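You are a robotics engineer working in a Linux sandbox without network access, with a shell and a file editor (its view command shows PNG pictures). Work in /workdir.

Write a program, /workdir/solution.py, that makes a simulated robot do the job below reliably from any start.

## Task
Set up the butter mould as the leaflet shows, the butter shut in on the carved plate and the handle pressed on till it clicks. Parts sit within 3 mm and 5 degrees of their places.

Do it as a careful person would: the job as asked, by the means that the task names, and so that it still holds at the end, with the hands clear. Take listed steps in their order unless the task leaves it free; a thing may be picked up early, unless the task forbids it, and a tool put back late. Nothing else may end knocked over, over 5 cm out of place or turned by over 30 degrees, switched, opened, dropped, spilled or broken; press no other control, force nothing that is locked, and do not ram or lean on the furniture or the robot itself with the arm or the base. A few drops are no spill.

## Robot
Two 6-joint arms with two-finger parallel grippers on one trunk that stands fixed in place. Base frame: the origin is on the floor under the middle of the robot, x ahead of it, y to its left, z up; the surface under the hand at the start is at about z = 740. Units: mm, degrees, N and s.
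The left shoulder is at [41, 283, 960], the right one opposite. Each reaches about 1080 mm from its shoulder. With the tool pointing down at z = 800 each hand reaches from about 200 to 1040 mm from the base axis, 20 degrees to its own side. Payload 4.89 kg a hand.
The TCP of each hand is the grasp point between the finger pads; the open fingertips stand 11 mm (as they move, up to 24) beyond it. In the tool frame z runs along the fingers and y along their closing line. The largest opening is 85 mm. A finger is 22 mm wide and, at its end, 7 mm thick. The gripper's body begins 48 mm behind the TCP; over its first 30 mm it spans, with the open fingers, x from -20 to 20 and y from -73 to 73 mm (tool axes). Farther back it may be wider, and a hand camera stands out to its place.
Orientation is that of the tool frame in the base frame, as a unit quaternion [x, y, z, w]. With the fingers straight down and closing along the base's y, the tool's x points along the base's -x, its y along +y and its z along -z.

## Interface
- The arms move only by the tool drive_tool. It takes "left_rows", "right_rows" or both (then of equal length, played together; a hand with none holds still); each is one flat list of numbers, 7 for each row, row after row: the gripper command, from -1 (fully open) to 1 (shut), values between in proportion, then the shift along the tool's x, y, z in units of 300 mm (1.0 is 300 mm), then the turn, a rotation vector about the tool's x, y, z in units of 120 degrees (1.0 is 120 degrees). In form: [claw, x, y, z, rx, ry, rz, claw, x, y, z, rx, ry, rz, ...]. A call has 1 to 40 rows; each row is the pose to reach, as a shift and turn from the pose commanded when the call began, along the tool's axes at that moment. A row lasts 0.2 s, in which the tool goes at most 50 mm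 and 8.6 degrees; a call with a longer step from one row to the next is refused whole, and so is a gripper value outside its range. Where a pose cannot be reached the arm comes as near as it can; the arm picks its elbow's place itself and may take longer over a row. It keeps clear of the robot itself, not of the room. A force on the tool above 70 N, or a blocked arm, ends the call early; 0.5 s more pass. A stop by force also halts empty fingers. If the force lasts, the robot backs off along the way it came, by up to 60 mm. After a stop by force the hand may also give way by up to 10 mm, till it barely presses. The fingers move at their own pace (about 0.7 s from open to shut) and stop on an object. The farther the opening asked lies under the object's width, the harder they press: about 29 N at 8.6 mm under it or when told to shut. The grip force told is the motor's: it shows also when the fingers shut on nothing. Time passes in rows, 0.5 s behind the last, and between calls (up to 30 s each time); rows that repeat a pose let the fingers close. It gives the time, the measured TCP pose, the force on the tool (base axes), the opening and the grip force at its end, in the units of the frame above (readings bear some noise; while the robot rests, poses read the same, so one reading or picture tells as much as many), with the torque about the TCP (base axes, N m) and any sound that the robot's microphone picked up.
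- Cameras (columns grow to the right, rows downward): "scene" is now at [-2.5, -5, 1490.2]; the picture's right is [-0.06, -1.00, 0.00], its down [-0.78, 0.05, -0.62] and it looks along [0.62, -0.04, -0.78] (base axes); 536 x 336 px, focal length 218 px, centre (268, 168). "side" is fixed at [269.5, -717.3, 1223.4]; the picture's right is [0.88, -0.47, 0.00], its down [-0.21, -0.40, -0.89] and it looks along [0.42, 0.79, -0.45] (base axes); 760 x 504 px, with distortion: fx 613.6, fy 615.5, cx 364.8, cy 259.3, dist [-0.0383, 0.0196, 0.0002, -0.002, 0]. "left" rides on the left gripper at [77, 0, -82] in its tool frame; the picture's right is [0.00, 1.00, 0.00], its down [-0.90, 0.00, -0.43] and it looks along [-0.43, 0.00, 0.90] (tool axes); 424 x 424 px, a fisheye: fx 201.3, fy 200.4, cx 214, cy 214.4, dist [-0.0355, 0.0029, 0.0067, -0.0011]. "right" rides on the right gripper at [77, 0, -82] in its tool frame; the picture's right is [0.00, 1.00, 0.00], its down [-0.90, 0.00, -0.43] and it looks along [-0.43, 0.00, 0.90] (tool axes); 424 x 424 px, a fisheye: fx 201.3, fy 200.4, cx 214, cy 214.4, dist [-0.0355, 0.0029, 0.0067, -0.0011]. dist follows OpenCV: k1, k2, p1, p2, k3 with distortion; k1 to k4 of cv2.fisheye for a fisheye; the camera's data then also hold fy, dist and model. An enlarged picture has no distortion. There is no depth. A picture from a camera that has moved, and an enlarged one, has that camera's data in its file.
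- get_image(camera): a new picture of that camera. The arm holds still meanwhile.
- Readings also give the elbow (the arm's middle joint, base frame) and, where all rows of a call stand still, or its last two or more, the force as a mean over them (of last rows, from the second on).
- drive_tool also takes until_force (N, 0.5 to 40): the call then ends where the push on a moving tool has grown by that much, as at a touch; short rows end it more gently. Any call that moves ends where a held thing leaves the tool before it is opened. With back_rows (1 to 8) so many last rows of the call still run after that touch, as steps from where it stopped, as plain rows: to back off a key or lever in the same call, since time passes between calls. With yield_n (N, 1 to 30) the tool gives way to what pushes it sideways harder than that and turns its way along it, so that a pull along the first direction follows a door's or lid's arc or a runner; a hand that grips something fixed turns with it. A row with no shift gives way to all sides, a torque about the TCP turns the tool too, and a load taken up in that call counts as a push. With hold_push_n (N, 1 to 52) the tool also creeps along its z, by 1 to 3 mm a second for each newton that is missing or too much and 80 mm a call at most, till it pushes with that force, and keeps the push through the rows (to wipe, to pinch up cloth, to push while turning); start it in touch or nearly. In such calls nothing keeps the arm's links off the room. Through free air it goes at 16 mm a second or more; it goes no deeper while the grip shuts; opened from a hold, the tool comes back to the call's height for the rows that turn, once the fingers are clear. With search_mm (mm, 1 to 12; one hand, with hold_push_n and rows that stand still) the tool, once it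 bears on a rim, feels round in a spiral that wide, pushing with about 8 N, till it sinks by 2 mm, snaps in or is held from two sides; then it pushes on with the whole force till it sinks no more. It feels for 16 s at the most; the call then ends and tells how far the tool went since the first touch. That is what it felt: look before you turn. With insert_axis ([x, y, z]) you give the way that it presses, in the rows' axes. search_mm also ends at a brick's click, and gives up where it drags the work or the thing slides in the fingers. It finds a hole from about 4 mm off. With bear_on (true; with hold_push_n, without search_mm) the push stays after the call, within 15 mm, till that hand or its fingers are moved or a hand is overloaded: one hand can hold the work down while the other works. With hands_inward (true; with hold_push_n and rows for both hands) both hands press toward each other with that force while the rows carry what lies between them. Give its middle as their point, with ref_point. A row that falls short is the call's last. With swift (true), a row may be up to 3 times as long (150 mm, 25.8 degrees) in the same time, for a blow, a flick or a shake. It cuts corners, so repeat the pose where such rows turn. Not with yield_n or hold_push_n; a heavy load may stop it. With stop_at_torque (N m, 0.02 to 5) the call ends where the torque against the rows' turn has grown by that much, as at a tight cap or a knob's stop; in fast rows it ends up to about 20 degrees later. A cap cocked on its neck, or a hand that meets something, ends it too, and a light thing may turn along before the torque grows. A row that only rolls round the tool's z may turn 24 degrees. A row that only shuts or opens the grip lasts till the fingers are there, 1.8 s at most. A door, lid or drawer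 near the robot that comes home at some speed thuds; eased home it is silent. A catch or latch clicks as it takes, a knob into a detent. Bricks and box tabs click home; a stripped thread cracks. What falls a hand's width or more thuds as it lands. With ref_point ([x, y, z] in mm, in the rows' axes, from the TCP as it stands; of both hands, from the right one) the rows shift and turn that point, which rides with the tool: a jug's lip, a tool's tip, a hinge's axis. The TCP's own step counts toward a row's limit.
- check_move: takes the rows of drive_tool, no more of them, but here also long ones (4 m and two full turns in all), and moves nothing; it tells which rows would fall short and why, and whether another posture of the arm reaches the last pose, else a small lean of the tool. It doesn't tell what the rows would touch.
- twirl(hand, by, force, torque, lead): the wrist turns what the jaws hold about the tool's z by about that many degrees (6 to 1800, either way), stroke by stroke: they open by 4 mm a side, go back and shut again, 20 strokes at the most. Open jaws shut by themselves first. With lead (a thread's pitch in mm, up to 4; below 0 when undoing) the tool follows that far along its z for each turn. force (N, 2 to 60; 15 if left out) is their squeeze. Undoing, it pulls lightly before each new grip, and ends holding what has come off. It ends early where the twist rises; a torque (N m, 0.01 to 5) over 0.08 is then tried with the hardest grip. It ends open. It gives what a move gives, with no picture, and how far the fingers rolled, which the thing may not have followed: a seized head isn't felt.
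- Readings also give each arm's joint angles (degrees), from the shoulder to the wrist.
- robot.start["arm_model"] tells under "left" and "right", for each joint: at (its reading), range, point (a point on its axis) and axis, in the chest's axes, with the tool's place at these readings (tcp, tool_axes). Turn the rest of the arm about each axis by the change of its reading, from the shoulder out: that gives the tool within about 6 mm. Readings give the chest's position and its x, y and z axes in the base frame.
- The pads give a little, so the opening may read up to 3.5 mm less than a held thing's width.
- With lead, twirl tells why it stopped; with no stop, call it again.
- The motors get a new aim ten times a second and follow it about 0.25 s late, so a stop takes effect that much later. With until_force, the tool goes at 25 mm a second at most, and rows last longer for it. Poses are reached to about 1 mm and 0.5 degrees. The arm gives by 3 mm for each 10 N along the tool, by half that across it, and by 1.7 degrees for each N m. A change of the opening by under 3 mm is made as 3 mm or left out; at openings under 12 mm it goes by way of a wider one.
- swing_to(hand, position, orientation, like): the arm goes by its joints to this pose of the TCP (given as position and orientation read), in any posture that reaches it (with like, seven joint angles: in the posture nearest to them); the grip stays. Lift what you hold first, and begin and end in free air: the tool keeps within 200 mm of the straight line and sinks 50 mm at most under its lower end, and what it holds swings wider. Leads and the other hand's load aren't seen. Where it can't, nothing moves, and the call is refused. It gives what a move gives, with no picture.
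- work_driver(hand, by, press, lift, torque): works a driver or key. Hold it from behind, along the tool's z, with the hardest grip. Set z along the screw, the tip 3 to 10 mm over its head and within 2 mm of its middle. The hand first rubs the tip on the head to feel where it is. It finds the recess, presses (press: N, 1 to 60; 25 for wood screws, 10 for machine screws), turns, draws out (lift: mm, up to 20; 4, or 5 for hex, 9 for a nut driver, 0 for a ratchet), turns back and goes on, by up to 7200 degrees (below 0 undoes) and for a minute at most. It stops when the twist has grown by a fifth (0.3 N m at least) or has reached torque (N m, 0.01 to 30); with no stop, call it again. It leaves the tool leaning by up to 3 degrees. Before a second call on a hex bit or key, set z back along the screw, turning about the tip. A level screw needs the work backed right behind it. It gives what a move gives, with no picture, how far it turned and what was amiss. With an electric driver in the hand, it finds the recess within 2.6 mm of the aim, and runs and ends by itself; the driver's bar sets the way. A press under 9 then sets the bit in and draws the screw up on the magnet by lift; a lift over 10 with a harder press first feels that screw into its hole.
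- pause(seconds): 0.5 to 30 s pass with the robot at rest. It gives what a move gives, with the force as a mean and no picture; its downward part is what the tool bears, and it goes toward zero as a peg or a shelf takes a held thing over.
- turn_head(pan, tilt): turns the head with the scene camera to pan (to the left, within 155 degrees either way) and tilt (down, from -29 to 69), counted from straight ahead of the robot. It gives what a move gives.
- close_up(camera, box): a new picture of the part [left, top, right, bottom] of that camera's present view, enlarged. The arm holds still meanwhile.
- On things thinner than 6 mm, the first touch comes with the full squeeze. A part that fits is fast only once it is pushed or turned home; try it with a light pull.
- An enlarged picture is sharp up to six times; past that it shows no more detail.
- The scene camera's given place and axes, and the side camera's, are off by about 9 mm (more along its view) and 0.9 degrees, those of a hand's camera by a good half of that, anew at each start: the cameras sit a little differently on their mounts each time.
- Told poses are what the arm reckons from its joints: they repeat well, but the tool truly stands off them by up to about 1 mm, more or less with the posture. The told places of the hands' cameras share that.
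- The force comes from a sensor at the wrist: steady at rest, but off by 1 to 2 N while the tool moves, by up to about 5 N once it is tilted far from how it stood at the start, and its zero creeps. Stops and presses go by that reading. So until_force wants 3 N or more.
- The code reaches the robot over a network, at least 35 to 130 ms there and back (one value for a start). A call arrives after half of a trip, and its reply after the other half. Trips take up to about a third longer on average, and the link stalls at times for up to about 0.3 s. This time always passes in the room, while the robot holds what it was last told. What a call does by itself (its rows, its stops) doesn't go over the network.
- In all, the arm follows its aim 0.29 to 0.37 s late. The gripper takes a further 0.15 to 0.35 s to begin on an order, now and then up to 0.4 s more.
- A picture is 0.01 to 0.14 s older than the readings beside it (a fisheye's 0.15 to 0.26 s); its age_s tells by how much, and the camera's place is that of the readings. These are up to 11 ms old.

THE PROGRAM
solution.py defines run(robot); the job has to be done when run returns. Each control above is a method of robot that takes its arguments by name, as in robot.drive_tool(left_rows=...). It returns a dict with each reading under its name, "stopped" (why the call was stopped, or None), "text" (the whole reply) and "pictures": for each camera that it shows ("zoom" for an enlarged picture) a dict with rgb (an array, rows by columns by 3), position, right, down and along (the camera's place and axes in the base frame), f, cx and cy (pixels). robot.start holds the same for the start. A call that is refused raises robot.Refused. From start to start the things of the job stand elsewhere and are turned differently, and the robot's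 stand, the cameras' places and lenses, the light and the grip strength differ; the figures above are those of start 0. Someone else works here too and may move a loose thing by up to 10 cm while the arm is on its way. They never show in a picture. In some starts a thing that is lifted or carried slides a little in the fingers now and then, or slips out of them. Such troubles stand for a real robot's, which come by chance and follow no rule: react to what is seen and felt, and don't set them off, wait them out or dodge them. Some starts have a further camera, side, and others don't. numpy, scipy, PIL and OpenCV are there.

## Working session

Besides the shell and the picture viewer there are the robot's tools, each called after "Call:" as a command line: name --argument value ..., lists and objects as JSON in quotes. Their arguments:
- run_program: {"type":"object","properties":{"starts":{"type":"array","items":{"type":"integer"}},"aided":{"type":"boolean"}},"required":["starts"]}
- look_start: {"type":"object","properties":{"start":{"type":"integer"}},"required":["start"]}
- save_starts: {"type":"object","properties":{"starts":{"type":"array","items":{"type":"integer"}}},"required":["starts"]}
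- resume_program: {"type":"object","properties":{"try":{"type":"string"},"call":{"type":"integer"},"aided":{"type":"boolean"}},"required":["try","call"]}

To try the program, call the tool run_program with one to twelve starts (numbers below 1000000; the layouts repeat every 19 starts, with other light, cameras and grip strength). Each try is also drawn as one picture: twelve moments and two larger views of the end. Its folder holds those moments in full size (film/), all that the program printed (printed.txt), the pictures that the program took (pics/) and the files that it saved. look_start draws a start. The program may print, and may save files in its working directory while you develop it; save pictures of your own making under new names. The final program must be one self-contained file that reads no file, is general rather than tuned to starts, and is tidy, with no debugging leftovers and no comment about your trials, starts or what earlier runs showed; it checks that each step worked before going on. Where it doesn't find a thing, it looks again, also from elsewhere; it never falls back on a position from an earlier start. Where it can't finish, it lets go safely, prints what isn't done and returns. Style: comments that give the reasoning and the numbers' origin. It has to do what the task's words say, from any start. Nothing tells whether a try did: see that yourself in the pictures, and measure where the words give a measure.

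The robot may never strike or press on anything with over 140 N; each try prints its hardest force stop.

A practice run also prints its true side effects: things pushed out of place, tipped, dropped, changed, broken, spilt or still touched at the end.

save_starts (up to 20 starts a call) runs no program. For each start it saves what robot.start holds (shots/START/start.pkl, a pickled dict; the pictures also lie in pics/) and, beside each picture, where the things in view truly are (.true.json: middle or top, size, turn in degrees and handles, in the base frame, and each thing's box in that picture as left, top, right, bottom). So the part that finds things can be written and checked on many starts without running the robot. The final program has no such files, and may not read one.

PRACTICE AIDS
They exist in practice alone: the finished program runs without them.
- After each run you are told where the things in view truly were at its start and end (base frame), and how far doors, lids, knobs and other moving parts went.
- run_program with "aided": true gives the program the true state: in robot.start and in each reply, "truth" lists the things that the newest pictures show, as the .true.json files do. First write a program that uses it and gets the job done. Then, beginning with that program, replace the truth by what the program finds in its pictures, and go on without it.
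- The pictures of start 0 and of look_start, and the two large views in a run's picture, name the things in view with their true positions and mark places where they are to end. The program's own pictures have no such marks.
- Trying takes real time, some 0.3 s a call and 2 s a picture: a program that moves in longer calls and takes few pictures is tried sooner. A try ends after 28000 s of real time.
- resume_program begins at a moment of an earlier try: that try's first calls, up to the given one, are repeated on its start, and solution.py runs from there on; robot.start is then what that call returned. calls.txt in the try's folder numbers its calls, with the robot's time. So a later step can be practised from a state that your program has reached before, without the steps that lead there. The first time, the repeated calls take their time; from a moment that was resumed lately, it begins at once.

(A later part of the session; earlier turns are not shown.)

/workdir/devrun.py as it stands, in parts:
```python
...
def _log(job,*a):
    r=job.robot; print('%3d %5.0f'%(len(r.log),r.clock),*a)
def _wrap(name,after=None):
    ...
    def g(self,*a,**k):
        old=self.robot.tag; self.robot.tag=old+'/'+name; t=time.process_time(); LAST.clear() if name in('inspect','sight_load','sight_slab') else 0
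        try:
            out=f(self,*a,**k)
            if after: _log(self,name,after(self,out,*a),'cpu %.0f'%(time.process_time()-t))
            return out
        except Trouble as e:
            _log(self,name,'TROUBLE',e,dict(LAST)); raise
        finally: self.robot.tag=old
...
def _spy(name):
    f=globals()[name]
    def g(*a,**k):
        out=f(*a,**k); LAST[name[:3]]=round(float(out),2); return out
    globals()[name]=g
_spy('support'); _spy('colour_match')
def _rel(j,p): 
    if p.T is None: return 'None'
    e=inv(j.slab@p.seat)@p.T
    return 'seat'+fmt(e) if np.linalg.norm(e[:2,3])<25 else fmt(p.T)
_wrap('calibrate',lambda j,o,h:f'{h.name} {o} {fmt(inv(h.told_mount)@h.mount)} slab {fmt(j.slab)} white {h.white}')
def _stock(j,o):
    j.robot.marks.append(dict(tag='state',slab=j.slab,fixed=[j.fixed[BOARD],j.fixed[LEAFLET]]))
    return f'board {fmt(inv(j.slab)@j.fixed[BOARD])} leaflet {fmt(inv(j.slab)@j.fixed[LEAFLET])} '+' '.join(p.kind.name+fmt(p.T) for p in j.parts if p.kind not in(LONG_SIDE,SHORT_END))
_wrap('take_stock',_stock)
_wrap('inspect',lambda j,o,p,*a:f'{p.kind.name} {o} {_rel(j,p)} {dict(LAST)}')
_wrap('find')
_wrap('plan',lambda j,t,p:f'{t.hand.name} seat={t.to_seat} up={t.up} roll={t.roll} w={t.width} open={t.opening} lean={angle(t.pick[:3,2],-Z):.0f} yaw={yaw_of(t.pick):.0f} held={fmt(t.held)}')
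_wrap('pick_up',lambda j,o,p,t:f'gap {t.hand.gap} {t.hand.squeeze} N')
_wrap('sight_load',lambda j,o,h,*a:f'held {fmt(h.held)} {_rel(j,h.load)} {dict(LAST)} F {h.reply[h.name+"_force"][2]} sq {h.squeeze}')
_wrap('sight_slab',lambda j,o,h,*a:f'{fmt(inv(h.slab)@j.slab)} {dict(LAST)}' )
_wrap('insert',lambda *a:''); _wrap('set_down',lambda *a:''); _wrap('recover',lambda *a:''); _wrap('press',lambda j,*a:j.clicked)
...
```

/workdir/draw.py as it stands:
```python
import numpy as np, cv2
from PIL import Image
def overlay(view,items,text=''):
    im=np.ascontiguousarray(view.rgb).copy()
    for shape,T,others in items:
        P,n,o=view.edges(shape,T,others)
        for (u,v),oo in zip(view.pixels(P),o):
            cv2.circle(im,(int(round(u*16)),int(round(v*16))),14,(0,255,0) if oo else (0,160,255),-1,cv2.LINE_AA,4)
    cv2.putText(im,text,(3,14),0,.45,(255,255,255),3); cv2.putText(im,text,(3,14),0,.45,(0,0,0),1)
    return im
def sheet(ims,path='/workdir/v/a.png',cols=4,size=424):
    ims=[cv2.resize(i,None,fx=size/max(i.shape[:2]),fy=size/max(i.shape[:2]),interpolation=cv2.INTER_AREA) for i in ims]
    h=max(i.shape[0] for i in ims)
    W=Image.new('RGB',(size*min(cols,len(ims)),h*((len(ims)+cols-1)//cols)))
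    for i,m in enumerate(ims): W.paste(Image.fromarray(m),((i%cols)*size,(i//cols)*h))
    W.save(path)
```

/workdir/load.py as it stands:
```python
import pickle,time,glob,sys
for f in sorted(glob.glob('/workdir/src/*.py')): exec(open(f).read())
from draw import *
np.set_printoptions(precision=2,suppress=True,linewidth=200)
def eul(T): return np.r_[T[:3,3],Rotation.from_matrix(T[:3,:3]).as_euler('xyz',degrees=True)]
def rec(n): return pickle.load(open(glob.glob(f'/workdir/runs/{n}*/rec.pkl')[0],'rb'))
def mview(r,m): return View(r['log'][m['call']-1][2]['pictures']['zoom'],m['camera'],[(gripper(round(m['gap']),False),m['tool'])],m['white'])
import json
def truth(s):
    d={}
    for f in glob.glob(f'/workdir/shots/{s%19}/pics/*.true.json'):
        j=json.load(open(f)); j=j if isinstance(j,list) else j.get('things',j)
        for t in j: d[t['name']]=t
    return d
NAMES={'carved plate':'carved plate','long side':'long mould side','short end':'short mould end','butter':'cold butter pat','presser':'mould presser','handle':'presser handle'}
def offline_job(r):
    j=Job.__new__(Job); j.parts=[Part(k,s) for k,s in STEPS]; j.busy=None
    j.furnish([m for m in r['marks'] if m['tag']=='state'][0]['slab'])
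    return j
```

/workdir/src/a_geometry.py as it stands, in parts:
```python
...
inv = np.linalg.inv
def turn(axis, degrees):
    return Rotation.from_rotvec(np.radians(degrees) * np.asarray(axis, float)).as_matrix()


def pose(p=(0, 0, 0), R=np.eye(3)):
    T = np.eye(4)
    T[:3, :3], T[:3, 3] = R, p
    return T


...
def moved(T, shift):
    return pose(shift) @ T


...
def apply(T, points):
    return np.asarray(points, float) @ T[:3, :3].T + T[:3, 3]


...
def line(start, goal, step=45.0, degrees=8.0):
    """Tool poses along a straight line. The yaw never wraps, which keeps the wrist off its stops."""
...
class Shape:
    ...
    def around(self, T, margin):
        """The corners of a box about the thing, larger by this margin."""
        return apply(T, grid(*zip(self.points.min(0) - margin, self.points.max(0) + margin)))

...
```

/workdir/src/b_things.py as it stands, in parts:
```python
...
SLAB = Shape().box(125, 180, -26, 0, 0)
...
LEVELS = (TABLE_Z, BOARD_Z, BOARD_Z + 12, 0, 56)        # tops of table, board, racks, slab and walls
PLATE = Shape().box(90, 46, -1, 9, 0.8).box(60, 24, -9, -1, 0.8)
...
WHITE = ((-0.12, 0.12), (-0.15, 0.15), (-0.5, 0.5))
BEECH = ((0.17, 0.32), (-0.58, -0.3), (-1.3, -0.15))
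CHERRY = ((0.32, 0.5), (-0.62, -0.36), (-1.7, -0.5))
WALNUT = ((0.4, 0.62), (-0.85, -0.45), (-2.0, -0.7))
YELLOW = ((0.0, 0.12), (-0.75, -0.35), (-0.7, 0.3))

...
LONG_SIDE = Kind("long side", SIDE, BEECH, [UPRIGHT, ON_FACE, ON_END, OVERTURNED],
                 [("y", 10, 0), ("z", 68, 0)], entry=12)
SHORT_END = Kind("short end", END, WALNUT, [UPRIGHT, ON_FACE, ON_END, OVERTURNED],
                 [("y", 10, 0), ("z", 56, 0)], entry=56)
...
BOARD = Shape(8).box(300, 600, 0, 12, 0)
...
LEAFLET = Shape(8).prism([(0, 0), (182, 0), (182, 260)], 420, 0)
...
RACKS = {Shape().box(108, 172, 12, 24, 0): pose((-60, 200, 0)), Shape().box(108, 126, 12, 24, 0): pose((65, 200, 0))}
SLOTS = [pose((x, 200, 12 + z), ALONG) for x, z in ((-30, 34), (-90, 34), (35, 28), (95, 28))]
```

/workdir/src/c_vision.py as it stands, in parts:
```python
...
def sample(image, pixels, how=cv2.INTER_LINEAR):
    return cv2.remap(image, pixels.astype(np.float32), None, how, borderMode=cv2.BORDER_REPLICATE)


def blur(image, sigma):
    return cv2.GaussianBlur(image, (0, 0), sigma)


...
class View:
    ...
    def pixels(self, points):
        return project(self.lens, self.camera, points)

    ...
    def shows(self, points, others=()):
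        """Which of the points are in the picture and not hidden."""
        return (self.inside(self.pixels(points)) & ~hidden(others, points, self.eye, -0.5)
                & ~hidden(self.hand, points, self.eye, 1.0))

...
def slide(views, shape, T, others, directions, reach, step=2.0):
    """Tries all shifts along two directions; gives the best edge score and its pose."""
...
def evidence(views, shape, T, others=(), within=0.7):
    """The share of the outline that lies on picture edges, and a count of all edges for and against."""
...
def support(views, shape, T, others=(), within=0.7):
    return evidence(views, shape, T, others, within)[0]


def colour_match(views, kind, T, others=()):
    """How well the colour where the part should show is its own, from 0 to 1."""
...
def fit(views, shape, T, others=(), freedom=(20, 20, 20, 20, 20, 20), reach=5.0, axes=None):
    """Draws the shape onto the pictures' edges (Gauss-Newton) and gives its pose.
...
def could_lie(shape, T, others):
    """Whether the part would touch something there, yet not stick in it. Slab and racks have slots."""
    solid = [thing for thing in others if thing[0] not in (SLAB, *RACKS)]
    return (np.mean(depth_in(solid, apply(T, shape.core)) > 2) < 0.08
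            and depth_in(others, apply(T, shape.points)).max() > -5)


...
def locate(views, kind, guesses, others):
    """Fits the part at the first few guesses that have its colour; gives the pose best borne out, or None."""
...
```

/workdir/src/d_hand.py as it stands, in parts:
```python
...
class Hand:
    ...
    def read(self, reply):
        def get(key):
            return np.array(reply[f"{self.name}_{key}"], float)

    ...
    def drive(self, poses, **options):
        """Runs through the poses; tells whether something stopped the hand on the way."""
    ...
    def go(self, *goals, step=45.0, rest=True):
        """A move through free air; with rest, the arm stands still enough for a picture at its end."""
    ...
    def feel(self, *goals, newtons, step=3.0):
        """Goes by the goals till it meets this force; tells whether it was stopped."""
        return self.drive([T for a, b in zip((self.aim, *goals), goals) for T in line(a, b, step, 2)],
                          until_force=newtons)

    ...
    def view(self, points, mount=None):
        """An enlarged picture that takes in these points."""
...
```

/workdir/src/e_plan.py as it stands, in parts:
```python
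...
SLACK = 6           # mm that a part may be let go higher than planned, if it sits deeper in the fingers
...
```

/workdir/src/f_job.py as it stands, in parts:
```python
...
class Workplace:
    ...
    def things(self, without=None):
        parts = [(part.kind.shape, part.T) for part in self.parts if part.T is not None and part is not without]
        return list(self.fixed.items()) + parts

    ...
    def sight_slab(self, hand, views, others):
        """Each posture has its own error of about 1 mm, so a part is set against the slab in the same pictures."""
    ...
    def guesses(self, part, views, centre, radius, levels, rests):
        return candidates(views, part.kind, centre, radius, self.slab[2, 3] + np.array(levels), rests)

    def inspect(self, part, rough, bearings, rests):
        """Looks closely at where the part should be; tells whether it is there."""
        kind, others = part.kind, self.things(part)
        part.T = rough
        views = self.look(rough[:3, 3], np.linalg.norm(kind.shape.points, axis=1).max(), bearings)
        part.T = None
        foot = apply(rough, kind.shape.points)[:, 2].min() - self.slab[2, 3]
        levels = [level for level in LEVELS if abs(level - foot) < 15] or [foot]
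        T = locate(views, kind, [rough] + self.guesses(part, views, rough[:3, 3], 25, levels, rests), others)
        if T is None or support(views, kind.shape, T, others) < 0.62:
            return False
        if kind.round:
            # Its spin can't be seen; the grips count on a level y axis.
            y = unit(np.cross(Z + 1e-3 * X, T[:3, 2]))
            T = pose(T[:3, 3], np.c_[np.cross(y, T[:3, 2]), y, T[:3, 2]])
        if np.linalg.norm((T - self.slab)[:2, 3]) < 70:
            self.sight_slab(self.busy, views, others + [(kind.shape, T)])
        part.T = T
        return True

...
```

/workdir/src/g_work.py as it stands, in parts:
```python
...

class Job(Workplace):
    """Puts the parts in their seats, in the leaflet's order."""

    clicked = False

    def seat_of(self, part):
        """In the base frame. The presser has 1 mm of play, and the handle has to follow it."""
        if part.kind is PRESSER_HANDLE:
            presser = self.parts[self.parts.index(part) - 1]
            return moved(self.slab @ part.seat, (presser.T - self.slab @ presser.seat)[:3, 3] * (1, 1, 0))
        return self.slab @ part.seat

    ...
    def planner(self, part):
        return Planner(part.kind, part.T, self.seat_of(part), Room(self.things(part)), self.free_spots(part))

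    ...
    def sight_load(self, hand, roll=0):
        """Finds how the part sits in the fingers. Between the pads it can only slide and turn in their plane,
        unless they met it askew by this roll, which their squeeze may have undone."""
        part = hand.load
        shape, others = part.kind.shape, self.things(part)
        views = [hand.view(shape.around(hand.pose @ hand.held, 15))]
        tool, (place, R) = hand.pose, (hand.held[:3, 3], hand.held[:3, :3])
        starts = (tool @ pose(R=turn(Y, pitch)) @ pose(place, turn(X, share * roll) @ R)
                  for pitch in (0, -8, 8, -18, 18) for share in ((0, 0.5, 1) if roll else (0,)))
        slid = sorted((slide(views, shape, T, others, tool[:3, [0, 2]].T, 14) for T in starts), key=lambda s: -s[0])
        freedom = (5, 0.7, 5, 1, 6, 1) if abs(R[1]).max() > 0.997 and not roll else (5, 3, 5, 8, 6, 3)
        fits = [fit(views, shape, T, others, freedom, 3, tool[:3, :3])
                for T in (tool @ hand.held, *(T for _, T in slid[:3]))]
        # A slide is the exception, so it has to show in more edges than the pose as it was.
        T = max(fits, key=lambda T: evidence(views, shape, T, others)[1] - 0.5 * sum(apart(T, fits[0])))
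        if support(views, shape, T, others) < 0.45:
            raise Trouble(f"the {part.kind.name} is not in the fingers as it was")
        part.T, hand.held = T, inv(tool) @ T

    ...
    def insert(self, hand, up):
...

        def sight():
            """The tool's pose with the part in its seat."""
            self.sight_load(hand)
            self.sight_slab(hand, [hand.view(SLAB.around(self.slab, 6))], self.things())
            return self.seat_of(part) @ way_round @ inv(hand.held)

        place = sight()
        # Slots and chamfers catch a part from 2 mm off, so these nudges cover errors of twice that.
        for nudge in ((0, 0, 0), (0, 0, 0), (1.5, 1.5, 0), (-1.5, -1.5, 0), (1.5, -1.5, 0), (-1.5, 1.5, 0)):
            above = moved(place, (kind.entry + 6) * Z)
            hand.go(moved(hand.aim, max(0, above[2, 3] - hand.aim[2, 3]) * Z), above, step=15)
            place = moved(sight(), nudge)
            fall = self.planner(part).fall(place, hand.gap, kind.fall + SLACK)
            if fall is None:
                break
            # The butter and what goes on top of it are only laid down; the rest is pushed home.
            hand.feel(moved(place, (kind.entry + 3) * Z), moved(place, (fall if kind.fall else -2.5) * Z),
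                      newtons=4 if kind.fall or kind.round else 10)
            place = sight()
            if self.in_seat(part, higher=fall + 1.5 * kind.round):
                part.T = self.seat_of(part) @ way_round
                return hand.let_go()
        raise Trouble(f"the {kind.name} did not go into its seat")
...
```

```bash
cd /workdir && cat > t9.py <<'E'
exec(open('load.py').read())
r=rec('023'); ims=[]
j=offline_job(r); st=[m for m in r['marks'] if m['tag']=='state'][0]; j.fixed[BOARD],j.fixed[LEAFLET]=st['fixed']
j.fixed.update({rack: j.fixed[BOARD] @ T for rack, T in RACKS.items()})
ms=[m for m in r['marks'] if m.get('call') in (190,192,65,67)]
for m in ms:
    for p,T in zip(j.parts,m['parts']): p.T=T
    i=3 if m['call']>100 else 1
    p=j.parts[i]; T=j.fixed[BOARD]@SLOTS[i-1]
    v=mview(r,m); o=j.things(p)
    T=fit([v],p.kind.shape,T,o,(2,2,1,1,.3,1),3)
    print(m['call'],eul(T),evidence([v],p.kind.shape,T,o),colour_match([v],p.kind,T,o))
    P=apply(T,p.kind.shape.core); P=P[v.shows(P,o)]
    c=np.log(sample(blur(v.rgb.astype(np.float32),1),v.pixels(P)[None])[0]/v.white+.01)
    print(np.percentile(np.c_[c[:,0]-c[:,1],c[:,2]-c[:,1],c[:,1]],[5,25,50,75,95],axis=0).T)
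    ims+=[v.rgb,overlay(v,[(p.kind.shape,T,o)])]
sheet(ims,cols=4,size=480)
E
python3 t9.py
```

```text
65 [605.52 150.18 786.78   0.24  -0.06  90.05] (np.float64(0.9747899159663865), np.float64(138.7500001490116)) 0.9333774
[[ 0.15  0.17  0.25  0.32  0.35]
 [-0.54 -0.47 -0.38 -0.31 -0.28]
 [-1.14 -0.99 -0.68 -0.21 -0.12]]
67 [605.01 149.85 786.58   0.25   0.12  89.97] (np.float64(0.9421718821806067), np.float64(139.3723373413086)) 0.9419828
[[ 0.15  0.18  0.25  0.31  0.35]
 [-0.54 -0.46 -0.38 -0.32 -0.28]
 [-1.14 -1.   -0.69 -0.22 -0.15]]
190 [670.56 150.14 780.64  -0.41  -0.    90.  ] (np.float64(1.0), np.float64(86.0)) 0.27453053
[[ 0.32  0.34  0.35  0.37  0.39]
 [-0.49 -0.46 -0.42 -0.38 -0.34]
 [-0.72 -0.57 -0.47 -0.4  -0.33]]
192 [670.22 150.27 780.91  -0.43  -0.    89.99] (np.float64(1.0), np.float64(86.0)) 0.48338014
[[ 0.34  0.36  0.37  0.38  0.39]
 [-0.5  -0.48 -0.47 -0.43 -0.36]
 [-0.81 -0.65 -0.56 -0.52 -0.48]]
```

View /workdir/v/a.png

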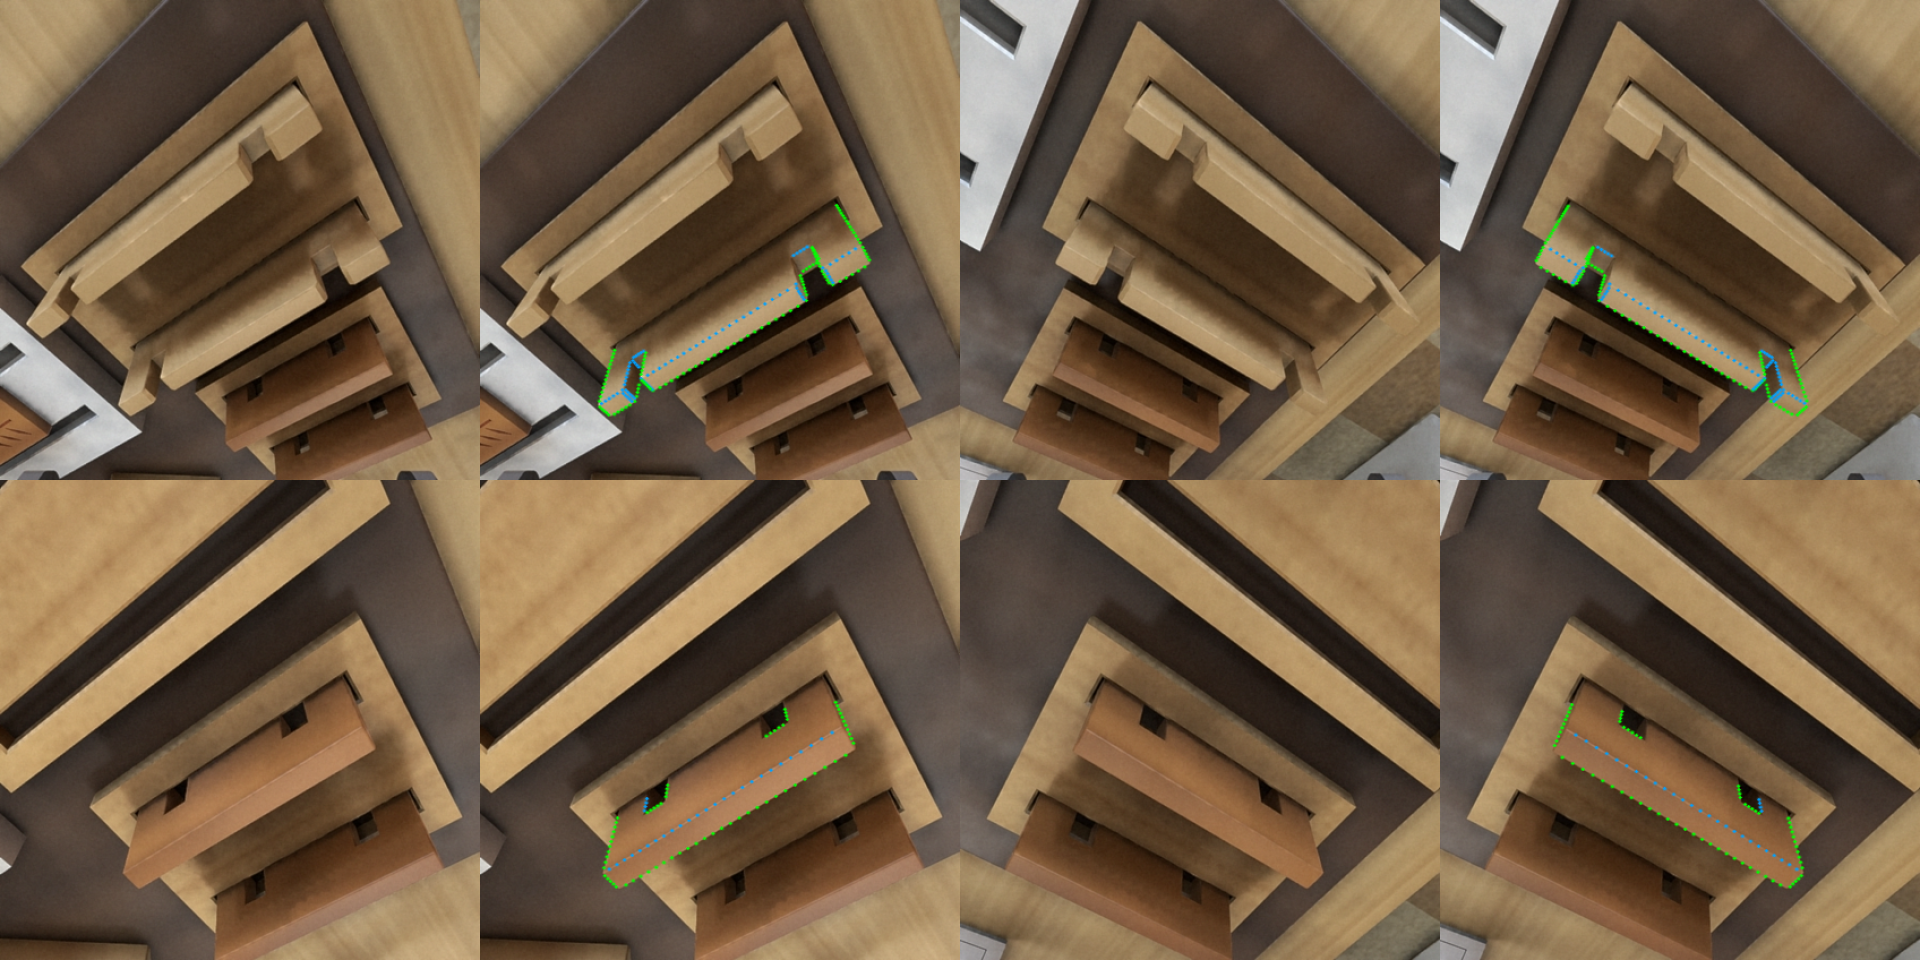

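```bash
cd /workdir && python3 - <<'E'
import re
def sub(f,a,b):
    s=open(f).read(); assert s.count(a)==1,(f,a,s.count(a)); open(f,'w').write(s.replace(a,b))
sub('src/b_things.py','''BEECH = ((0.17, 0.32), (-0.58, -0.3), (-1.3, -0.15))
CHERRY = ((0.32, 0.5), (-0.62, -0.36), (-1.7, -0.5))
WALNUT = ((0.4, 0.62), (-0.85, -0.45), (-2.0, -0.7))
''','''BEECH = ((0.15, 0.33), (-0.58, -0.28), (-1.3, -0.1))
CHERRY = ((0.32, 0.55), (-0.7, -0.35), (-1.8, -0.35))
''')
sub('src/b_things.py','END, WALNUT','END, CHERRY')
sub('src/f_job.py','''        foot = apply(rough, kind.shape.points)[:, 2].min() - self.slab[2, 3]
        levels = [level for level in LEVELS if abs(level - foot) < 15] or [foot]
        T = locate(views, kind, [rough] + self.guesses(part, views, rough[:3, 3], 25, levels, rests), others)
''','''        T = fit(views, kind.shape, slide(views, kind.shape, rough, others, (X, Y), 6)[1], others, reach=3)
        if (support(views, kind.shape, T, others) < 0.9 or colour_match(views, kind, T, others) < 0.3
                or not could_lie(kind.shape, T, others)):
            foot = apply(rough, kind.shape.points)[:, 2].min() - self.slab[2, 3]
            levels = [level for level in LEVELS if abs(level - foot) < 15] or [foot]
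            T = locate(views, kind, [rough] + self.guesses(part, views, rough[:3, 3], 25, levels, rests), others)
''')
sub('src/g_work.py','''        def sight():
            """The tool's pose with the part in its seat."""
            self.sight_load(hand)
            self.sight_slab(hand, [hand.view(SLAB.around(self.slab, 6))], self.things())
            return self.seat_of(part) @ way_round @ inv(hand.held)

        place = sight()
        # Slots and chamfers catch a part from 2 mm off, so these nudges cover errors of twice that.
        for nudge in ((0, 0, 0), (0, 0, 0), (1.5, 1.5, 0), (-1.5, -1.5, 0), (1.5, -1.5, 0), (-1.5, 1.5, 0)):
            above = moved(place, (kind.entry + 6) * Z)
            hand.go(moved(hand.aim, max(0, above[2, 3] - hand.aim[2, 3]) * Z), above, step=15)
            place = moved(sight(), nudge)
            fall = self.planner(part).fall(place, hand.gap, kind.fall + SLACK)
            if fall is None:
                break
            # The butter and what goes on top of it are only laid down; the rest is pushed home.
            hand.feel(moved(place, (kind.entry + 3) * Z), moved(place, (fall if kind.fall else -2.5) * Z),
                      newtons=4 if kind.fall or kind.round else 10)
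            place = sight()
''','''        def sight():
            """The tool's pose with the part in its seat."""
            self.sight_load(hand)
            self.sight_slab(hand, [hand.view(SLAB.around(self.slab, 6))], self.things())
            return self.seat_of(part) @ way_round @ inv(hand.held)

        place = sight()
        # Slots and chamfers catch a part from 2 mm off, so these nudges cover errors of twice that.
        for nudge in ((0, 0, 0), (0, 0, 0), (1.5, 1.5, 0), (-1.5, -1.5, 0), (1.5, -1.5, 0), (-1.5, 1.5, 0)):
            above = moved(place, (kind.entry + 6) * Z)
            hand.go(moved(hand.aim, max(0, above[2, 3] - hand.aim[2, 3]) * Z), above, step=15)
            place = moved(sight(), nudge)
            fall = self.planner(part).fall(place, hand.gap, kind.fall + SLACK)
            if fall is None:
                break
            way = ([place @ hand.held @ T @ inv(hand.held) for T in DIP] if kind is LONG_SIDE
                   else [moved(place, (kind.entry + 3) * Z)])
            # The butter and what goes on top of it are only laid down; the rest is pushed home.
            hand.feel(*way, moved(place, (fall if kind.fall else -2.5) * Z),
                      newtons=4 if kind.fall or kind.round else 10)
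            place = sight()
''')
sub('src/g_work.py','''class Job(Workplace):''','''# A long side has half a mm of play lengthwise. If one corner catches the groove's end, it turns in the fingers
# and jams. So it dips the other corner in first, slides that to its end of the groove, and only then comes level.
CORNER = pose((-75, 0, -34))
DIP = [CORNER @ pose((along, 0, up), turn(Y, -tilt)) @ inv(CORNER)
       for along, up, tilt in ((4, 15, 4), (4, 5, 4), (-2, 5, 4), (-2, 5, 0), (0, 4, 0))]


class Job(Workplace):''')
sub('src/g_work.py','for pitch in (0, -8, 8, -18, 18)','for pitch in (0, -4, 4, -8, 8, -13, 13, -19, 19)')
sub('src/d_hand.py','''        return self.drive([T for a, b in zip((self.aim, *goals), goals) for T in line(a, b, step, 2)],
''','''        return self.drive([T for a, b in zip((self.aim, *goals), goals) for T in line(a, b, step, 1.5) + [b]],
''')
sub('devrun.py','''_spy('support'); _spy('colour_match')''','''_spy('support'); _spy('colour_match')
_cm=colour_match
def colour_match(views,kind,T,others=()):
    LAST['_']=(views,kind,T,others); return _cm(views,kind,T,others)
def _last():
    d=dict(LAST)
    if '_' in d:
        views,kind,T,o=d.pop('_'); P=apply(T,kind.shape.core); c=[]
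        for v in views:
            Q=P[v.shows(P,o)]
            if len(Q): c+=list(np.log(sample(blur(v.rgb.astype(np.float32),1),v.pixels(Q)[None])[0]/v.white+.01))
        if c:
            c=np.array(c); d['rgb']=' '.join('%.2f'%x for x in np.percentile(np.c_[c[:,0]-c[:,1],c[:,2]-c[:,1],c[:,1]],[15,85],axis=0).T.ravel())
    return d
class Enough(Exception): pass
NT=[0]; LIMIT=5''')
s=open('devrun.py').read().replace('dict(LAST))','_last())').replace('{dict(LAST)}','{_last()}').replace("d=_last()","d=dict(LAST)")
s=s.replace("_log(self,name,'TROUBLE',e,_last()); raise","""_log(self,name,'TROUBLE',e,_last()); NT[0]+=1
            if NT[0]>LIMIT: raise Enough()
            raise""")
open('devrun.py','w').write(s)
E
grep -n "LAST" devrun.py; python3 build.py devrun.py
```

```text
10:JOB=[]; LAST={}
16:        old=self.robot.tag; self.robot.tag=old+'/'+name; t=time.process_time(); LAST.clear() if name in('inspect','sight_load','sight_slab') else 0
30:        out=f(*a,**k); LAST[name[:3]]=round(float(out),2); return out
35:    LAST['_']=(views,kind,T,others); return _cm(views,kind,T,others)
37:    d=dict(LAST)
```

Call:
run_program --starts '[0]'

```text
start 0: the program ran to its end; ended at 606 s after 298 calls; force stops 0; side effects: none; picture: runs/024_start0/film.png
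truly, at the start (base frame, mm): carved plate middle [576.0, -236.0, 761.0], turned -107.0 degrees; long mould side middle [545.0, 150.0, 786.0], turned -90.0 degrees; short mould end middle [670.0, 150.0, 780.0], turned -90.0 degrees; long mould side middle [605.0, 150.0, 786.0], turned -90.0 degrees; short mould end middle [730.0, 150.0, 780.0], turned -90.0 degrees; cold butter pat middle [447.0, -267.0, 757.0], turned -90.0 degrees; mould presser middle [728.0, -9.0, 771.0], turned -129.0 degrees; presser handle middle [693.0, -252.0, 773.0], turned -82.0 degrees; grooved marble slab middle [585.0, -50.0, 765.0], turned -90.0 degrees; butter board middle [635.0, -50.0, 752.0], turned -90.0 degrees
truly, at the end (base frame, mm): carved plate middle [585.0, -50.0, 779.0], turned -90.0 degrees; long mould side middle [556.0, -50.0, 800.0], turned -90.0 degrees; short mould end middle [585.0, -101.0, 806.0], turned -180.0 degrees; long mould side middle [614.0, -50.0, 800.0], turned -90.0 degrees; short mould end middle [585.0, 2.0, 806.0], turned 0.0 degrees; cold butter pat middle [584.0, -48.0, 805.0], turned -90.0 degrees; mould presser middle [586.0, -50.0, 841.0], turned -90.0 degrees; presser handle middle [586.0, -50.0, 865.0], turned 138.0 degrees
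truly, parts that move: linen top drawer slides from 0 (shut) to 230 (open) mm: 0 at the start, 0 to 0 on the way, 0 at the end
88 sight_load held [0.2 0.4 14.3 180.0 0.6 179.6] seat[0.3 -0.1 2.4 0.1 -0.3 0.0] {'sup': 0.96} F -0.2 sq 29.0 cpu 0
244   488 sight_slab [-0.5 0.3 -0.1 0.0 0.0 0.0] {'sup': 1.0} cpu 0
246   492 insert  cpu 1
250   501 sight_slab [0.2 0.1 -0.0 -0.0 0.0 0.0] {'sup': 1.0} cpu 0
250   501 inspect presser True seat[0.2 -0.2 -0.7 -0.3 0.2 -0.7] {'sup': 1.0} cpu 0
254   509 inspect handle True [693.1 -252.1 772.9 0.0 2.3 171.4] {'sup': 0.95, 'col': 0.69, 'rgb': '0.29 0.39 -0.44 -0.23 -0.91 -0.61'} cpu 0
255   509 plan right seat=True up=[0. 0. 1.] roll=0 w=38 open=62 lean=4 yaw=6 held=[0.0 0.0 16.5 180.0 -6.0 0.0] cpu 1
257   513 pick_up TROUBLE the handle is no longer where it was {'sup': 1.0, 'col': 0.29, 'rgb': '0.26 0.34 -0.33 -0.19 -0.83 -0.57'}
Looking again, as the handle is no longer where it was.
259   517 recover  cpu 0
263   523 inspect handle True [692.8 -252.3 773.1 0.0 1.7 140.5] {'sup': 0.95, 'col': 0.71, 'rgb': '0.30 0.40 -0.44 -0.24 -0.94 -0.62'} cpu 0
264   523 plan right seat=True up=[0. 0. 1.] roll=0 w=38 open=62 lean=5 yaw=-10 held=[-0.0 0.0 16.5 180.0 6.0 180.0] cpu 1
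272   559 sight_load held [1.1 0.1 16.7 -179.8 8.4 180.0] [693.4 -252.6 803.3 0.3 -0.8 140.5] {'sup': 0.95} F -0.5 sq 28.3 cpu 0
272   559 pick_up gap 37.6 28.3 N cpu 1
274   566 sight_load held [1.1 0.2 16.7 -179.6 8.4 180.0] seat[0.3 0.5 37.7 0.1 0.3 0.2] {'sup': 0.97} F -0.3 sq 28.8 cpu 0
275   566 sight_slab [0.1 0.3 -0.0 -0.0 -0.0 0.0] {'sup': 1.0} cpu 0
277   569 sight_load held [1.1 0.2 16.8 -179.5 8.5 180.0] seat[0.3 0.2 22.3 0.1 -0.3 -0.3] {'sup': 0.97} F 0.5 sq 28.8 cpu 0
278   569 sight_slab [-0.0 0.2 -0.0 0.0 -0.0 0.0] {'sup': 1.0} cpu 0
281   574 sight_load held [1.1 0.2 16.7 -179.5 8.3 180.0] seat[0.7 0.4 1.7 0.2 -0.1 -0.3] {'sup': 0.96} F 0.8 sq 28.7 cpu 0
282   574 sight_slab [0.1 0.2 0.0 0.0 0.0 0.0] {'sup': 1.0} cpu 0
284   578 insert  cpu 2
288   584 sight_slab [0.8 -0.2 0.3 -0.0 -0.0 0.1] {'sup': 0.98} cpu 0
288   584 inspect handle True seat[-0.1 0.5 1.4 0.0 0.7 143.6] {'sup': 0.98} cpu 1
   [292] heard: snap
293   595 press True cpu 0
297   602 sight_slab [0.2 0.1 0.2 -0.0 0.0 0.0] {'sup': 1.0} cpu 0
297   602 astray ['seat[-0.2 -0.3 0.1 0.1 -1.7 0.7]', 'seat[0.6 -0.2 -0.2 0.2 -0.2 0.1]', 'seat[0.4 0.2 -0.6 0.1 -0.0 0.2]', 'seat[0.1 0.2 -0.3 0.1 0.2 -0.0]', 'seat[0.0 0.8 -0.2 0.3 -0.4 -179.8]', 'seat[1.7 -1.4 0.2 0.2 -1.9 0.7]', 'seat[0.0 -0.8 -0.9 -1.0 -0.0 -0.5]', 'seat[0.9 0.1 -0.2 0.1 0.5 143.6]'] cpu 1
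The mould is set up and the handle has clicked.
```

```bash
cd /workdir && grep -v sight_slab runs/024_start0/printed.txt | cut -c1-200 | head -75
```

```text
 11    24 calibrate right True [-1.5 1.9 -1.5 0.8 0.4 0.2] slab [584.9 -50.5 777.8 -0.0 -0.0 -0.0] white [187.5 186.  183.5] cpu 1
 18    41 calibrate left True [2.5 6.5 -2.0 0.4 -0.3 0.1] slab [585.2 -50.0 778.9 -0.0 -0.0 -0.1] white [182. 184. 185.] cpu 0
 35    70 take_stock board [50.3 -0.0 -38.1 -0.0 -0.0 -0.1] leaflet [275.2 -36.5 -38.0 0.0 -0.0 3.9] carved plate[575.8 -236.5 760.1 -0.5 0.2 73.0] butter[446.9 -267.4 756.4 -3.7 0.8 89.4] presser[728
 39   106 inspect carved plate True [575.6 -236.2 761.2 -0.2 0.3 73.0] {'sup': 1.0, 'col': 0.9, 'rgb': '0.32 0.37 -0.41 -0.30 -0.80 -0.61'} cpu 0
 40   106 plan right seat=True up=[0. 0. 1.] roll=0 w=46 open=70 lean=0 yaw=73 held=[0.0 0.0 23.6 180.0 0.0 180.0] cpu 5
 46   123 sight_load held [0.3 0.4 23.7 -179.7 0.3 179.7] [574.4 -236.3 791.4 0.3 0.5 73.5] {'sup': 1.0} F -0.7 sq 29.0 cpu 0
 46   123 pick_up gap 46.4 29.0 N cpu 1
 48   126 sight_load held [0.1 0.4 24.2 -179.7 0.5 179.9] seat[-0.5 -0.5 29.3 -0.0 -0.1 -0.4] {'sup': 1.0} F -0.3 sq 29.0 cpu 0
 51   129 sight_load held [0.2 0.2 23.9 -179.7 0.2 -180.0] seat[0.0 0.3 14.5 -0.0 0.2 -0.6] {'sup': 1.0} F -0.2 sq 28.5 cpu 0
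 55   134 sight_load held [0.4 0.4 23.7 -179.6 -0.1 179.7] seat[-0.6 -0.1 0.3 -0.0 0.7 0.2] {'sup': 1.0} F 6.5 sq 28.8 cpu 0
 58   138 insert  cpu 1
 62   147 inspect carved plate True seat[-0.2 -0.3 0.1 0.1 -1.7 0.7] {'sup': 0.88} cpu 7
 67   164 inspect long side True [605.2 150.1 786.6 0.4 0.1 89.9] {'sup': 0.96, 'col': 0.97, 'rgb': '0.17 0.34 -0.50 -0.29 -1.09 -0.17'} cpu 1
 68   164 plan left seat=True up=[0. 0. 1.] roll=0 w=10 open=34 lean=0 yaw=90 held=[0.0 0.0 35.9 180.0 0.0 180.0] cpu 2
 74   177 sight_load held [0.1 0.1 36.3 179.8 0.1 -179.8] [604.3 149.9 815.6 -0.1 0.1 89.7] {'sup': 0.93} F -0.9 sq 28.8 cpu 1
 74   177 pick_up gap 10.1 28.8 N cpu 1
 76   181 sight_load held [0.5 0.2 35.9 180.0 -0.4 -179.8] seat[-0.6 -0.1 34.8 0.3 0.5 0.1] {'sup': 0.94} F -0.1 sq 28.4 cpu 0
 79   184 sight_load held [0.4 0.2 36.0 -179.9 -0.2 -179.8] seat[-0.1 -0.3 17.6 0.4 -0.1 0.3] {'sup': 0.95} F -0.5 sq 28.6 cpu 1
 83   191 sight_load held [0.4 0.4 36.0 -179.6 -0.2 -179.8] seat[-0.1 0.2 -0.3 0.3 0.3 -0.1] {'sup': 0.96} F 5.0 sq 29.2 cpu 0
 86   195 insert  cpu 2
 90   204 inspect long side True seat[0.2 -0.3 -0.3 -0.1 -0.1 0.1] {'sup': 1.0} cpu 1
 94   212 inspect long side True [545.1 150.0 786.6 0.2 -0.1 90.0] {'sup': 0.92, 'col': 0.99, 'rgb': '0.15 0.19 -0.35 -0.28 -0.35 -0.16'} cpu 0
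 95   212 plan left seat=True up=[0. 0. 1.] roll=0 w=10 open=34 lean=0 yaw=-90 held=[-0.0 -0.0 35.9 180.0 0.0 0.0] cpu 0
101   225 sight_load held [0.2 0.1 35.5 -179.5 0.5 0.0] [545.6 150.3 817.2 0.6 -0.7 90.0] {'sup': 0.92} F -1.4 sq 28.6 cpu 1
101   225 pick_up gap 10.1 28.6 N cpu 1
103   229 sight_load held [-0.6 0.2 36.5 179.9 -0.7 0.4] seat[-0.6 0.1 32.6 -0.8 1.3 -0.5] {'sup': 0.98} F -0.5 sq 28.6 cpu 1
106   232 sight_load held [-0.2 0.5 36.1 179.4 -0.1 0.2] seat[-0.0 -0.1 18.6 -0.3 -0.4 0.2] {'sup': 0.96} F -0.4 sq 28.7 cpu 1
110   239 sight_load held [0.0 0.5 36.0 179.4 -0.0 0.3] seat[0.1 0.1 -0.5 -0.0 -0.1 -0.1] {'sup': 0.95} F 4.1 sq 28.4 cpu 0
113   244 insert  cpu 2
117   251 inspect long side True seat[-0.2 0.5 -0.4 0.3 -0.1 0.1] {'sup': 1.0} cpu 1
121   259 inspect short end True [670.4 150.2 781.0 -0.6 -0.1 90.0] {'sup': 0.98, 'col': 1.0, 'rgb': '0.35 0.39 -0.48 -0.37 -0.79 -0.54'} cpu 0
122   259 plan left seat=True up=[0. 0. 1.] roll=0 w=10 open=34 lean=1 yaw=90 held=[0.0 0.0 29.9 180.0 0.0 180.0] cpu 1
128   271 sight_load held [-0.0 0.3 30.1 -180.0 -0.1 180.0] [669.4 150.0 810.6 0.2 0.0 90.0] {'sup': 0.92} F -0.5 sq 29.0 cpu 0
128   271 pick_up gap 10.1 29.0 N cpu 1
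130   276 sight_load held [-0.3 0.2 30.1 179.8 -0.3 -179.9] seat[0.4 -0.0 78.0 -0.3 0.2 0.1] {'sup': 0.96} F -0.5 sq 28.5 cpu 0
133   279 sight_load held [-0.4 0.1 30.2 179.8 -0.3 -179.8] seat[-0.1 -0.2 62.0 -0.3 -0.2 0.0] {'sup': 0.96} F 0.2 sq 28.6 cpu 0
137   286 sight_load held [-0.4 0.2 30.2 179.9 -0.3 -179.9] seat[0.6 -0.0 -0.3 0.3 0.1 0.0] {'sup': 0.94} F 4.4 sq 28.5 cpu 0
140   291 insert  cpu 2
145   302 inspect short end True seat[0.2 0.3 -0.0 0.1 0.1 -0.0] {'sup': 0.94} cpu 1
150   312 inspect short end True [730.3 150.3 781.0 -0.4 -0.2 90.1] {'sup': 0.99, 'col': 0.97, 'rgb': '0.35 0.42 -0.49 -0.36 -0.81 -0.61'} cpu 0
151   312 plan left seat=True up=[0. 0. 1.] roll=0 w=10 open=34 lean=0 yaw=-90 held=[-0.0 0.0 29.9 180.0 0.0 0.0] cpu 0
157   326 sight_load held [-0.3 0.1 30.6 -179.7 -0.1 0.2] [730.4 149.5 810.2 -0.1 -0.1 89.8] {'sup': 0.93} F -0.1 sq 28.9 cpu 0
157   326 pick_up gap 10.1 28.9 N cpu 1
159   331 sight_load held [-0.4 0.1 30.5 -179.8 0.1 0.2] seat[0.5 -0.1 78.2 -0.2 -0.1 179.8] {'sup': 0.94} F -0.2 sq 28.5 cpu 0
162   334 sight_load held [-0.4 0.1 30.4 -179.8 0.1 0.1] seat[0.6 0.3 62.3 -0.1 -0.1 180.0] {'sup': 0.96} F 0.1 sq 28.7 cpu 0
166   342 sight_load held [-0.3 0.1 30.5 -179.9 0.2 0.2] seat[0.0 -0.1 -0.2 0.1 -0.2 180.0] {'sup': 0.98} F 4.8 sq 28.8 cpu 0
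169   346 insert  cpu 2
173   352 inspect short end True seat[-0.5 0.4 -0.3 -0.1 -0.0 179.9] {'sup': 0.98} cpu 0
177   360 astray ['seat[-0.2 -0.3 0.1 0.1 -1.7 0.7]', 'seat[0.2 0.2 -0.2 0.1 -0.2 0.3]', 'seat[-0.1 0.5 -0.5 0.5 -0.1 0.3]', 'seat[0.1 0.1 -0.3 -0.0 0.1 -0.0]', 'seat[-0.6 0.1 -0.2 0.0 -0.0 -179.9]'] 
182   372 inspect butter True [446.6 -267.0 757.1 -1.5 -0.3 90.0] {'sup': 0.99, 'col': 1.0, 'rgb': '0.06 0.08 -0.47 -0.37 -0.12 0.07'} cpu 0
183   372 plan right seat=True up=[0. 0. 1.] roll=0 w=45 open=69 lean=2 yaw=90 held=[-0.0 0.0 23.7 180.0 0.0 180.0] cpu 2
185   377 pick_up TROUBLE the butter is no longer where it was {'sup': 0.36, 'col': 1.0, 'rgb': '0.06 0.08 -0.47 -0.37 -0.12 0.07'}
Looking again, as the butter is no longer where it was.
187   380 recover  cpu 0
191   389 inspect butter False None {'sup': 0.43, 'col': 0.37, 'rgb': '0.14 0.19 -0.35 -0.29 -0.50 -0.29'} cpu 9
199   416 inspect butter True [430.1 -182.1 756.9 -1.1 -1.0 90.7] {'sup': 0.99, 'col': 1.0, 'rgb': '0.06 0.08 -0.47 -0.37 -0.05 0.07'} cpu 0
200   416 plan right seat=True up=[0. 0. 1.] roll=0 w=45 open=69 lean=1 yaw=-89 held=[0.0 0.0 23.7 180.0 0.0 0.0] cpu 1
207   431 sight_load held [-0.8 0.2 26.1 -179.6 -3.0 0.2] [430.3 -183.8 784.1 -0.1 2.5 90.0] {'sup': 1.0} F -1.4 sq 2.8 cpu 1
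207   431 pick_up gap 43.5 2.8 N cpu 1
209   437 sight_load held [-0.9 0.2 26.1 -179.4 -3.0 0.2] seat[0.1 0.0 68.2 0.1 -0.0 0.1] {'sup': 0.94} F -0.7 sq 2.8 cpu 0
212   440 sight_load held [-0.8 0.3 26.0 -179.4 -3.0 0.1] seat[0.4 -0.3 51.7 0.1 -0.1 0.0] {'sup': 1.0} F -0.6 sq 3.2 cpu 0
216   445 sight_load held [-0.9 0.3 26.1 -179.4 -2.7 0.1] seat[-0.2 -0.6 27.2 -0.3 -0.2 0.1] {'sup': 1.0} F -0.7 sq 3.3 cpu 0
219   448 insert  cpu 2
223   455 inspect butter True seat[1.7 -1.4 0.2 0.2 -1.9 0.7] {'sup': 1.0} cpu 0
227   463 inspect presser True [727.8 -9.2 771.4 0.5 0.4 51.4] {'sup': 0.96, 'col': 0.99, 'rgb': '0.17 0.24 -0.37 -0.30 -0.57 -0.24'} cpu 0
228   463 plan right seat=True up=[0. 0. 1.] roll=0 w=46 open=70 lean=1 yaw=51 held=[0.0 0.0 13.6 180.0 0.0 180.0] cpu 3
234   477 sight_load held [0.3 0.4 13.9 179.8 0.0 179.8] [727.9 -9.1 800.5 -0.1 0.7 51.5] {'sup': 0.91} F -0.7 sq 28.8 cpu 0
234   477 pick_up gap 46.4 28.8 N cpu 1
236   481 sight_load held [0.3 0.4 14.2 179.9 0.6 179.6] seat[0.1 -0.1 33.8 0.1 -0.7 0.0] {'sup': 0.92} F -0.8 sq 28.1 cpu 0
239   484 sight_load held [0.3 0.4 14.1 180.0 0.5 179.7] seat[0.1 -0.4 18.1 0.2 -0.1 -0.0] {'sup': 0.97} F -0.5 sq 28.6 cpu 0
243   488 sight_load held [0.2 0.4 14.3 180.0 0.6 179.6] seat[0.3 -0.1 2.4 0.1 -0.3 0.0] {'sup': 0.96} F -0.2 sq 29.0 cpu 0
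246   492 insert  cpu 1
250   501 inspect presser True seat[0.2 -0.2 -0.7 -0.3 0.2 -0.7] {'sup': 1.0} cpu 0
254   509 inspect handle True [693.1 -252.1 772.9 0.0 2.3 171.4] {'sup': 0.95, 'col': 0.69, 'rgb': '0.29 0.39 -0.44 -0.23 -0.91 -0.61'} cpu 0
255   509 plan right seat=True up=[0. 0. 1.] roll=0 w=38 open=62 lean=4 yaw=6 held=[0.0 0.0 16.5 180.0 -6.0 0.0] cpu 1
```

View /workdir/runs/024_start0/film.png

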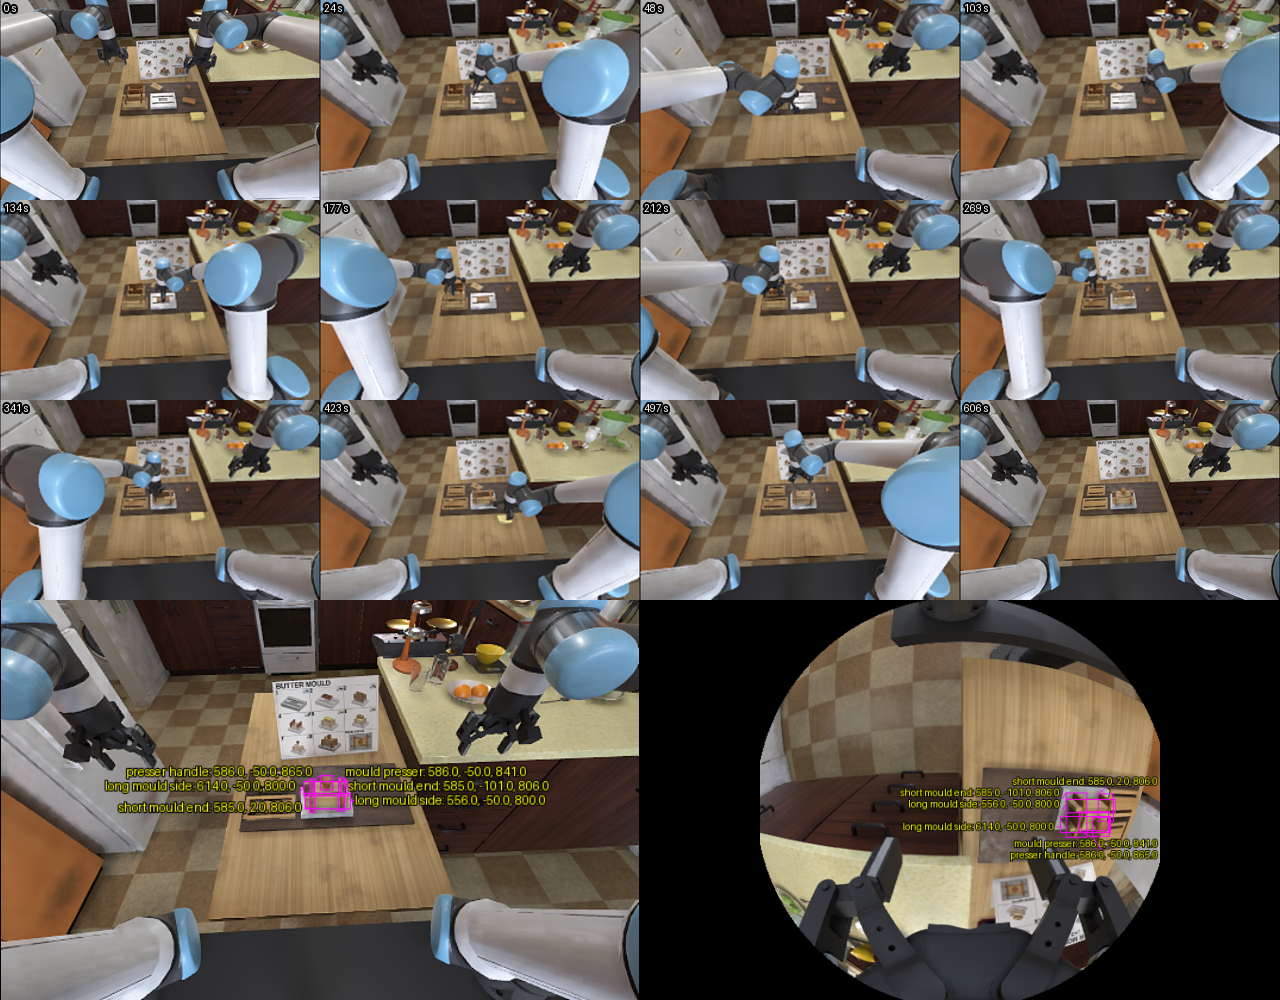

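```bash
cd /workdir
cat >> load.py <<'E'
def job_at(r,call):
    j=offline_job(r); st=[m for m in r['marks'] if m['tag']=='state'][0]; j.fixed[BOARD],j.fixed[LEAFLET]=st['fixed']
    j.fixed.update({rack: j.fixed[BOARD] @ T for rack, T in RACKS.items()})
    m=[m for m in r['marks'] if m.get('call')==call][0]
    for p,T in zip(j.parts,m['parts']): p.T=T
    j.slab=j.fixed[SLAB]=m['slab']
    return j
def views_at(r,*calls): return [mview(r,m) for m in r['marks'] if m.get('call') in calls]
E
cat > t9.py <<'E'
exec(open('load.py').read())
r=rec('024'); ims=[]
j=job_at(r,62); vs=views_at(r,60,62); p=j.parts[0]; o=j.things(p); T0=p.T
for T in (T0,slide(vs,PLATE,T0,o,(X,Y),6)[1]):
    T=fit(vs,PLATE,T,o,reach=3); print(eul(inv(j.slab@p.seat)@T),evidence(vs,PLATE,T,o),colour_match(vs,p.kind,T,o),could_lie(PLATE,T,o))
    ims+=[overlay(v,[(PLATE,T,o)]) for v in vs]
sheet(ims,cols=4,size=480)
E
python3 t9.py
```

```text
[ 0.42 -0.53  0.53  0.5   1.33 -0.36] (np.float64(0.8910256410256411), np.float64(149.1000002026558)) 0.9339124 True
[ 0.42 -0.53  0.53  0.5   1.33 -0.36] (np.float64(0.8910256410256411), np.float64(149.1000002026558)) 0.9339124 True
```

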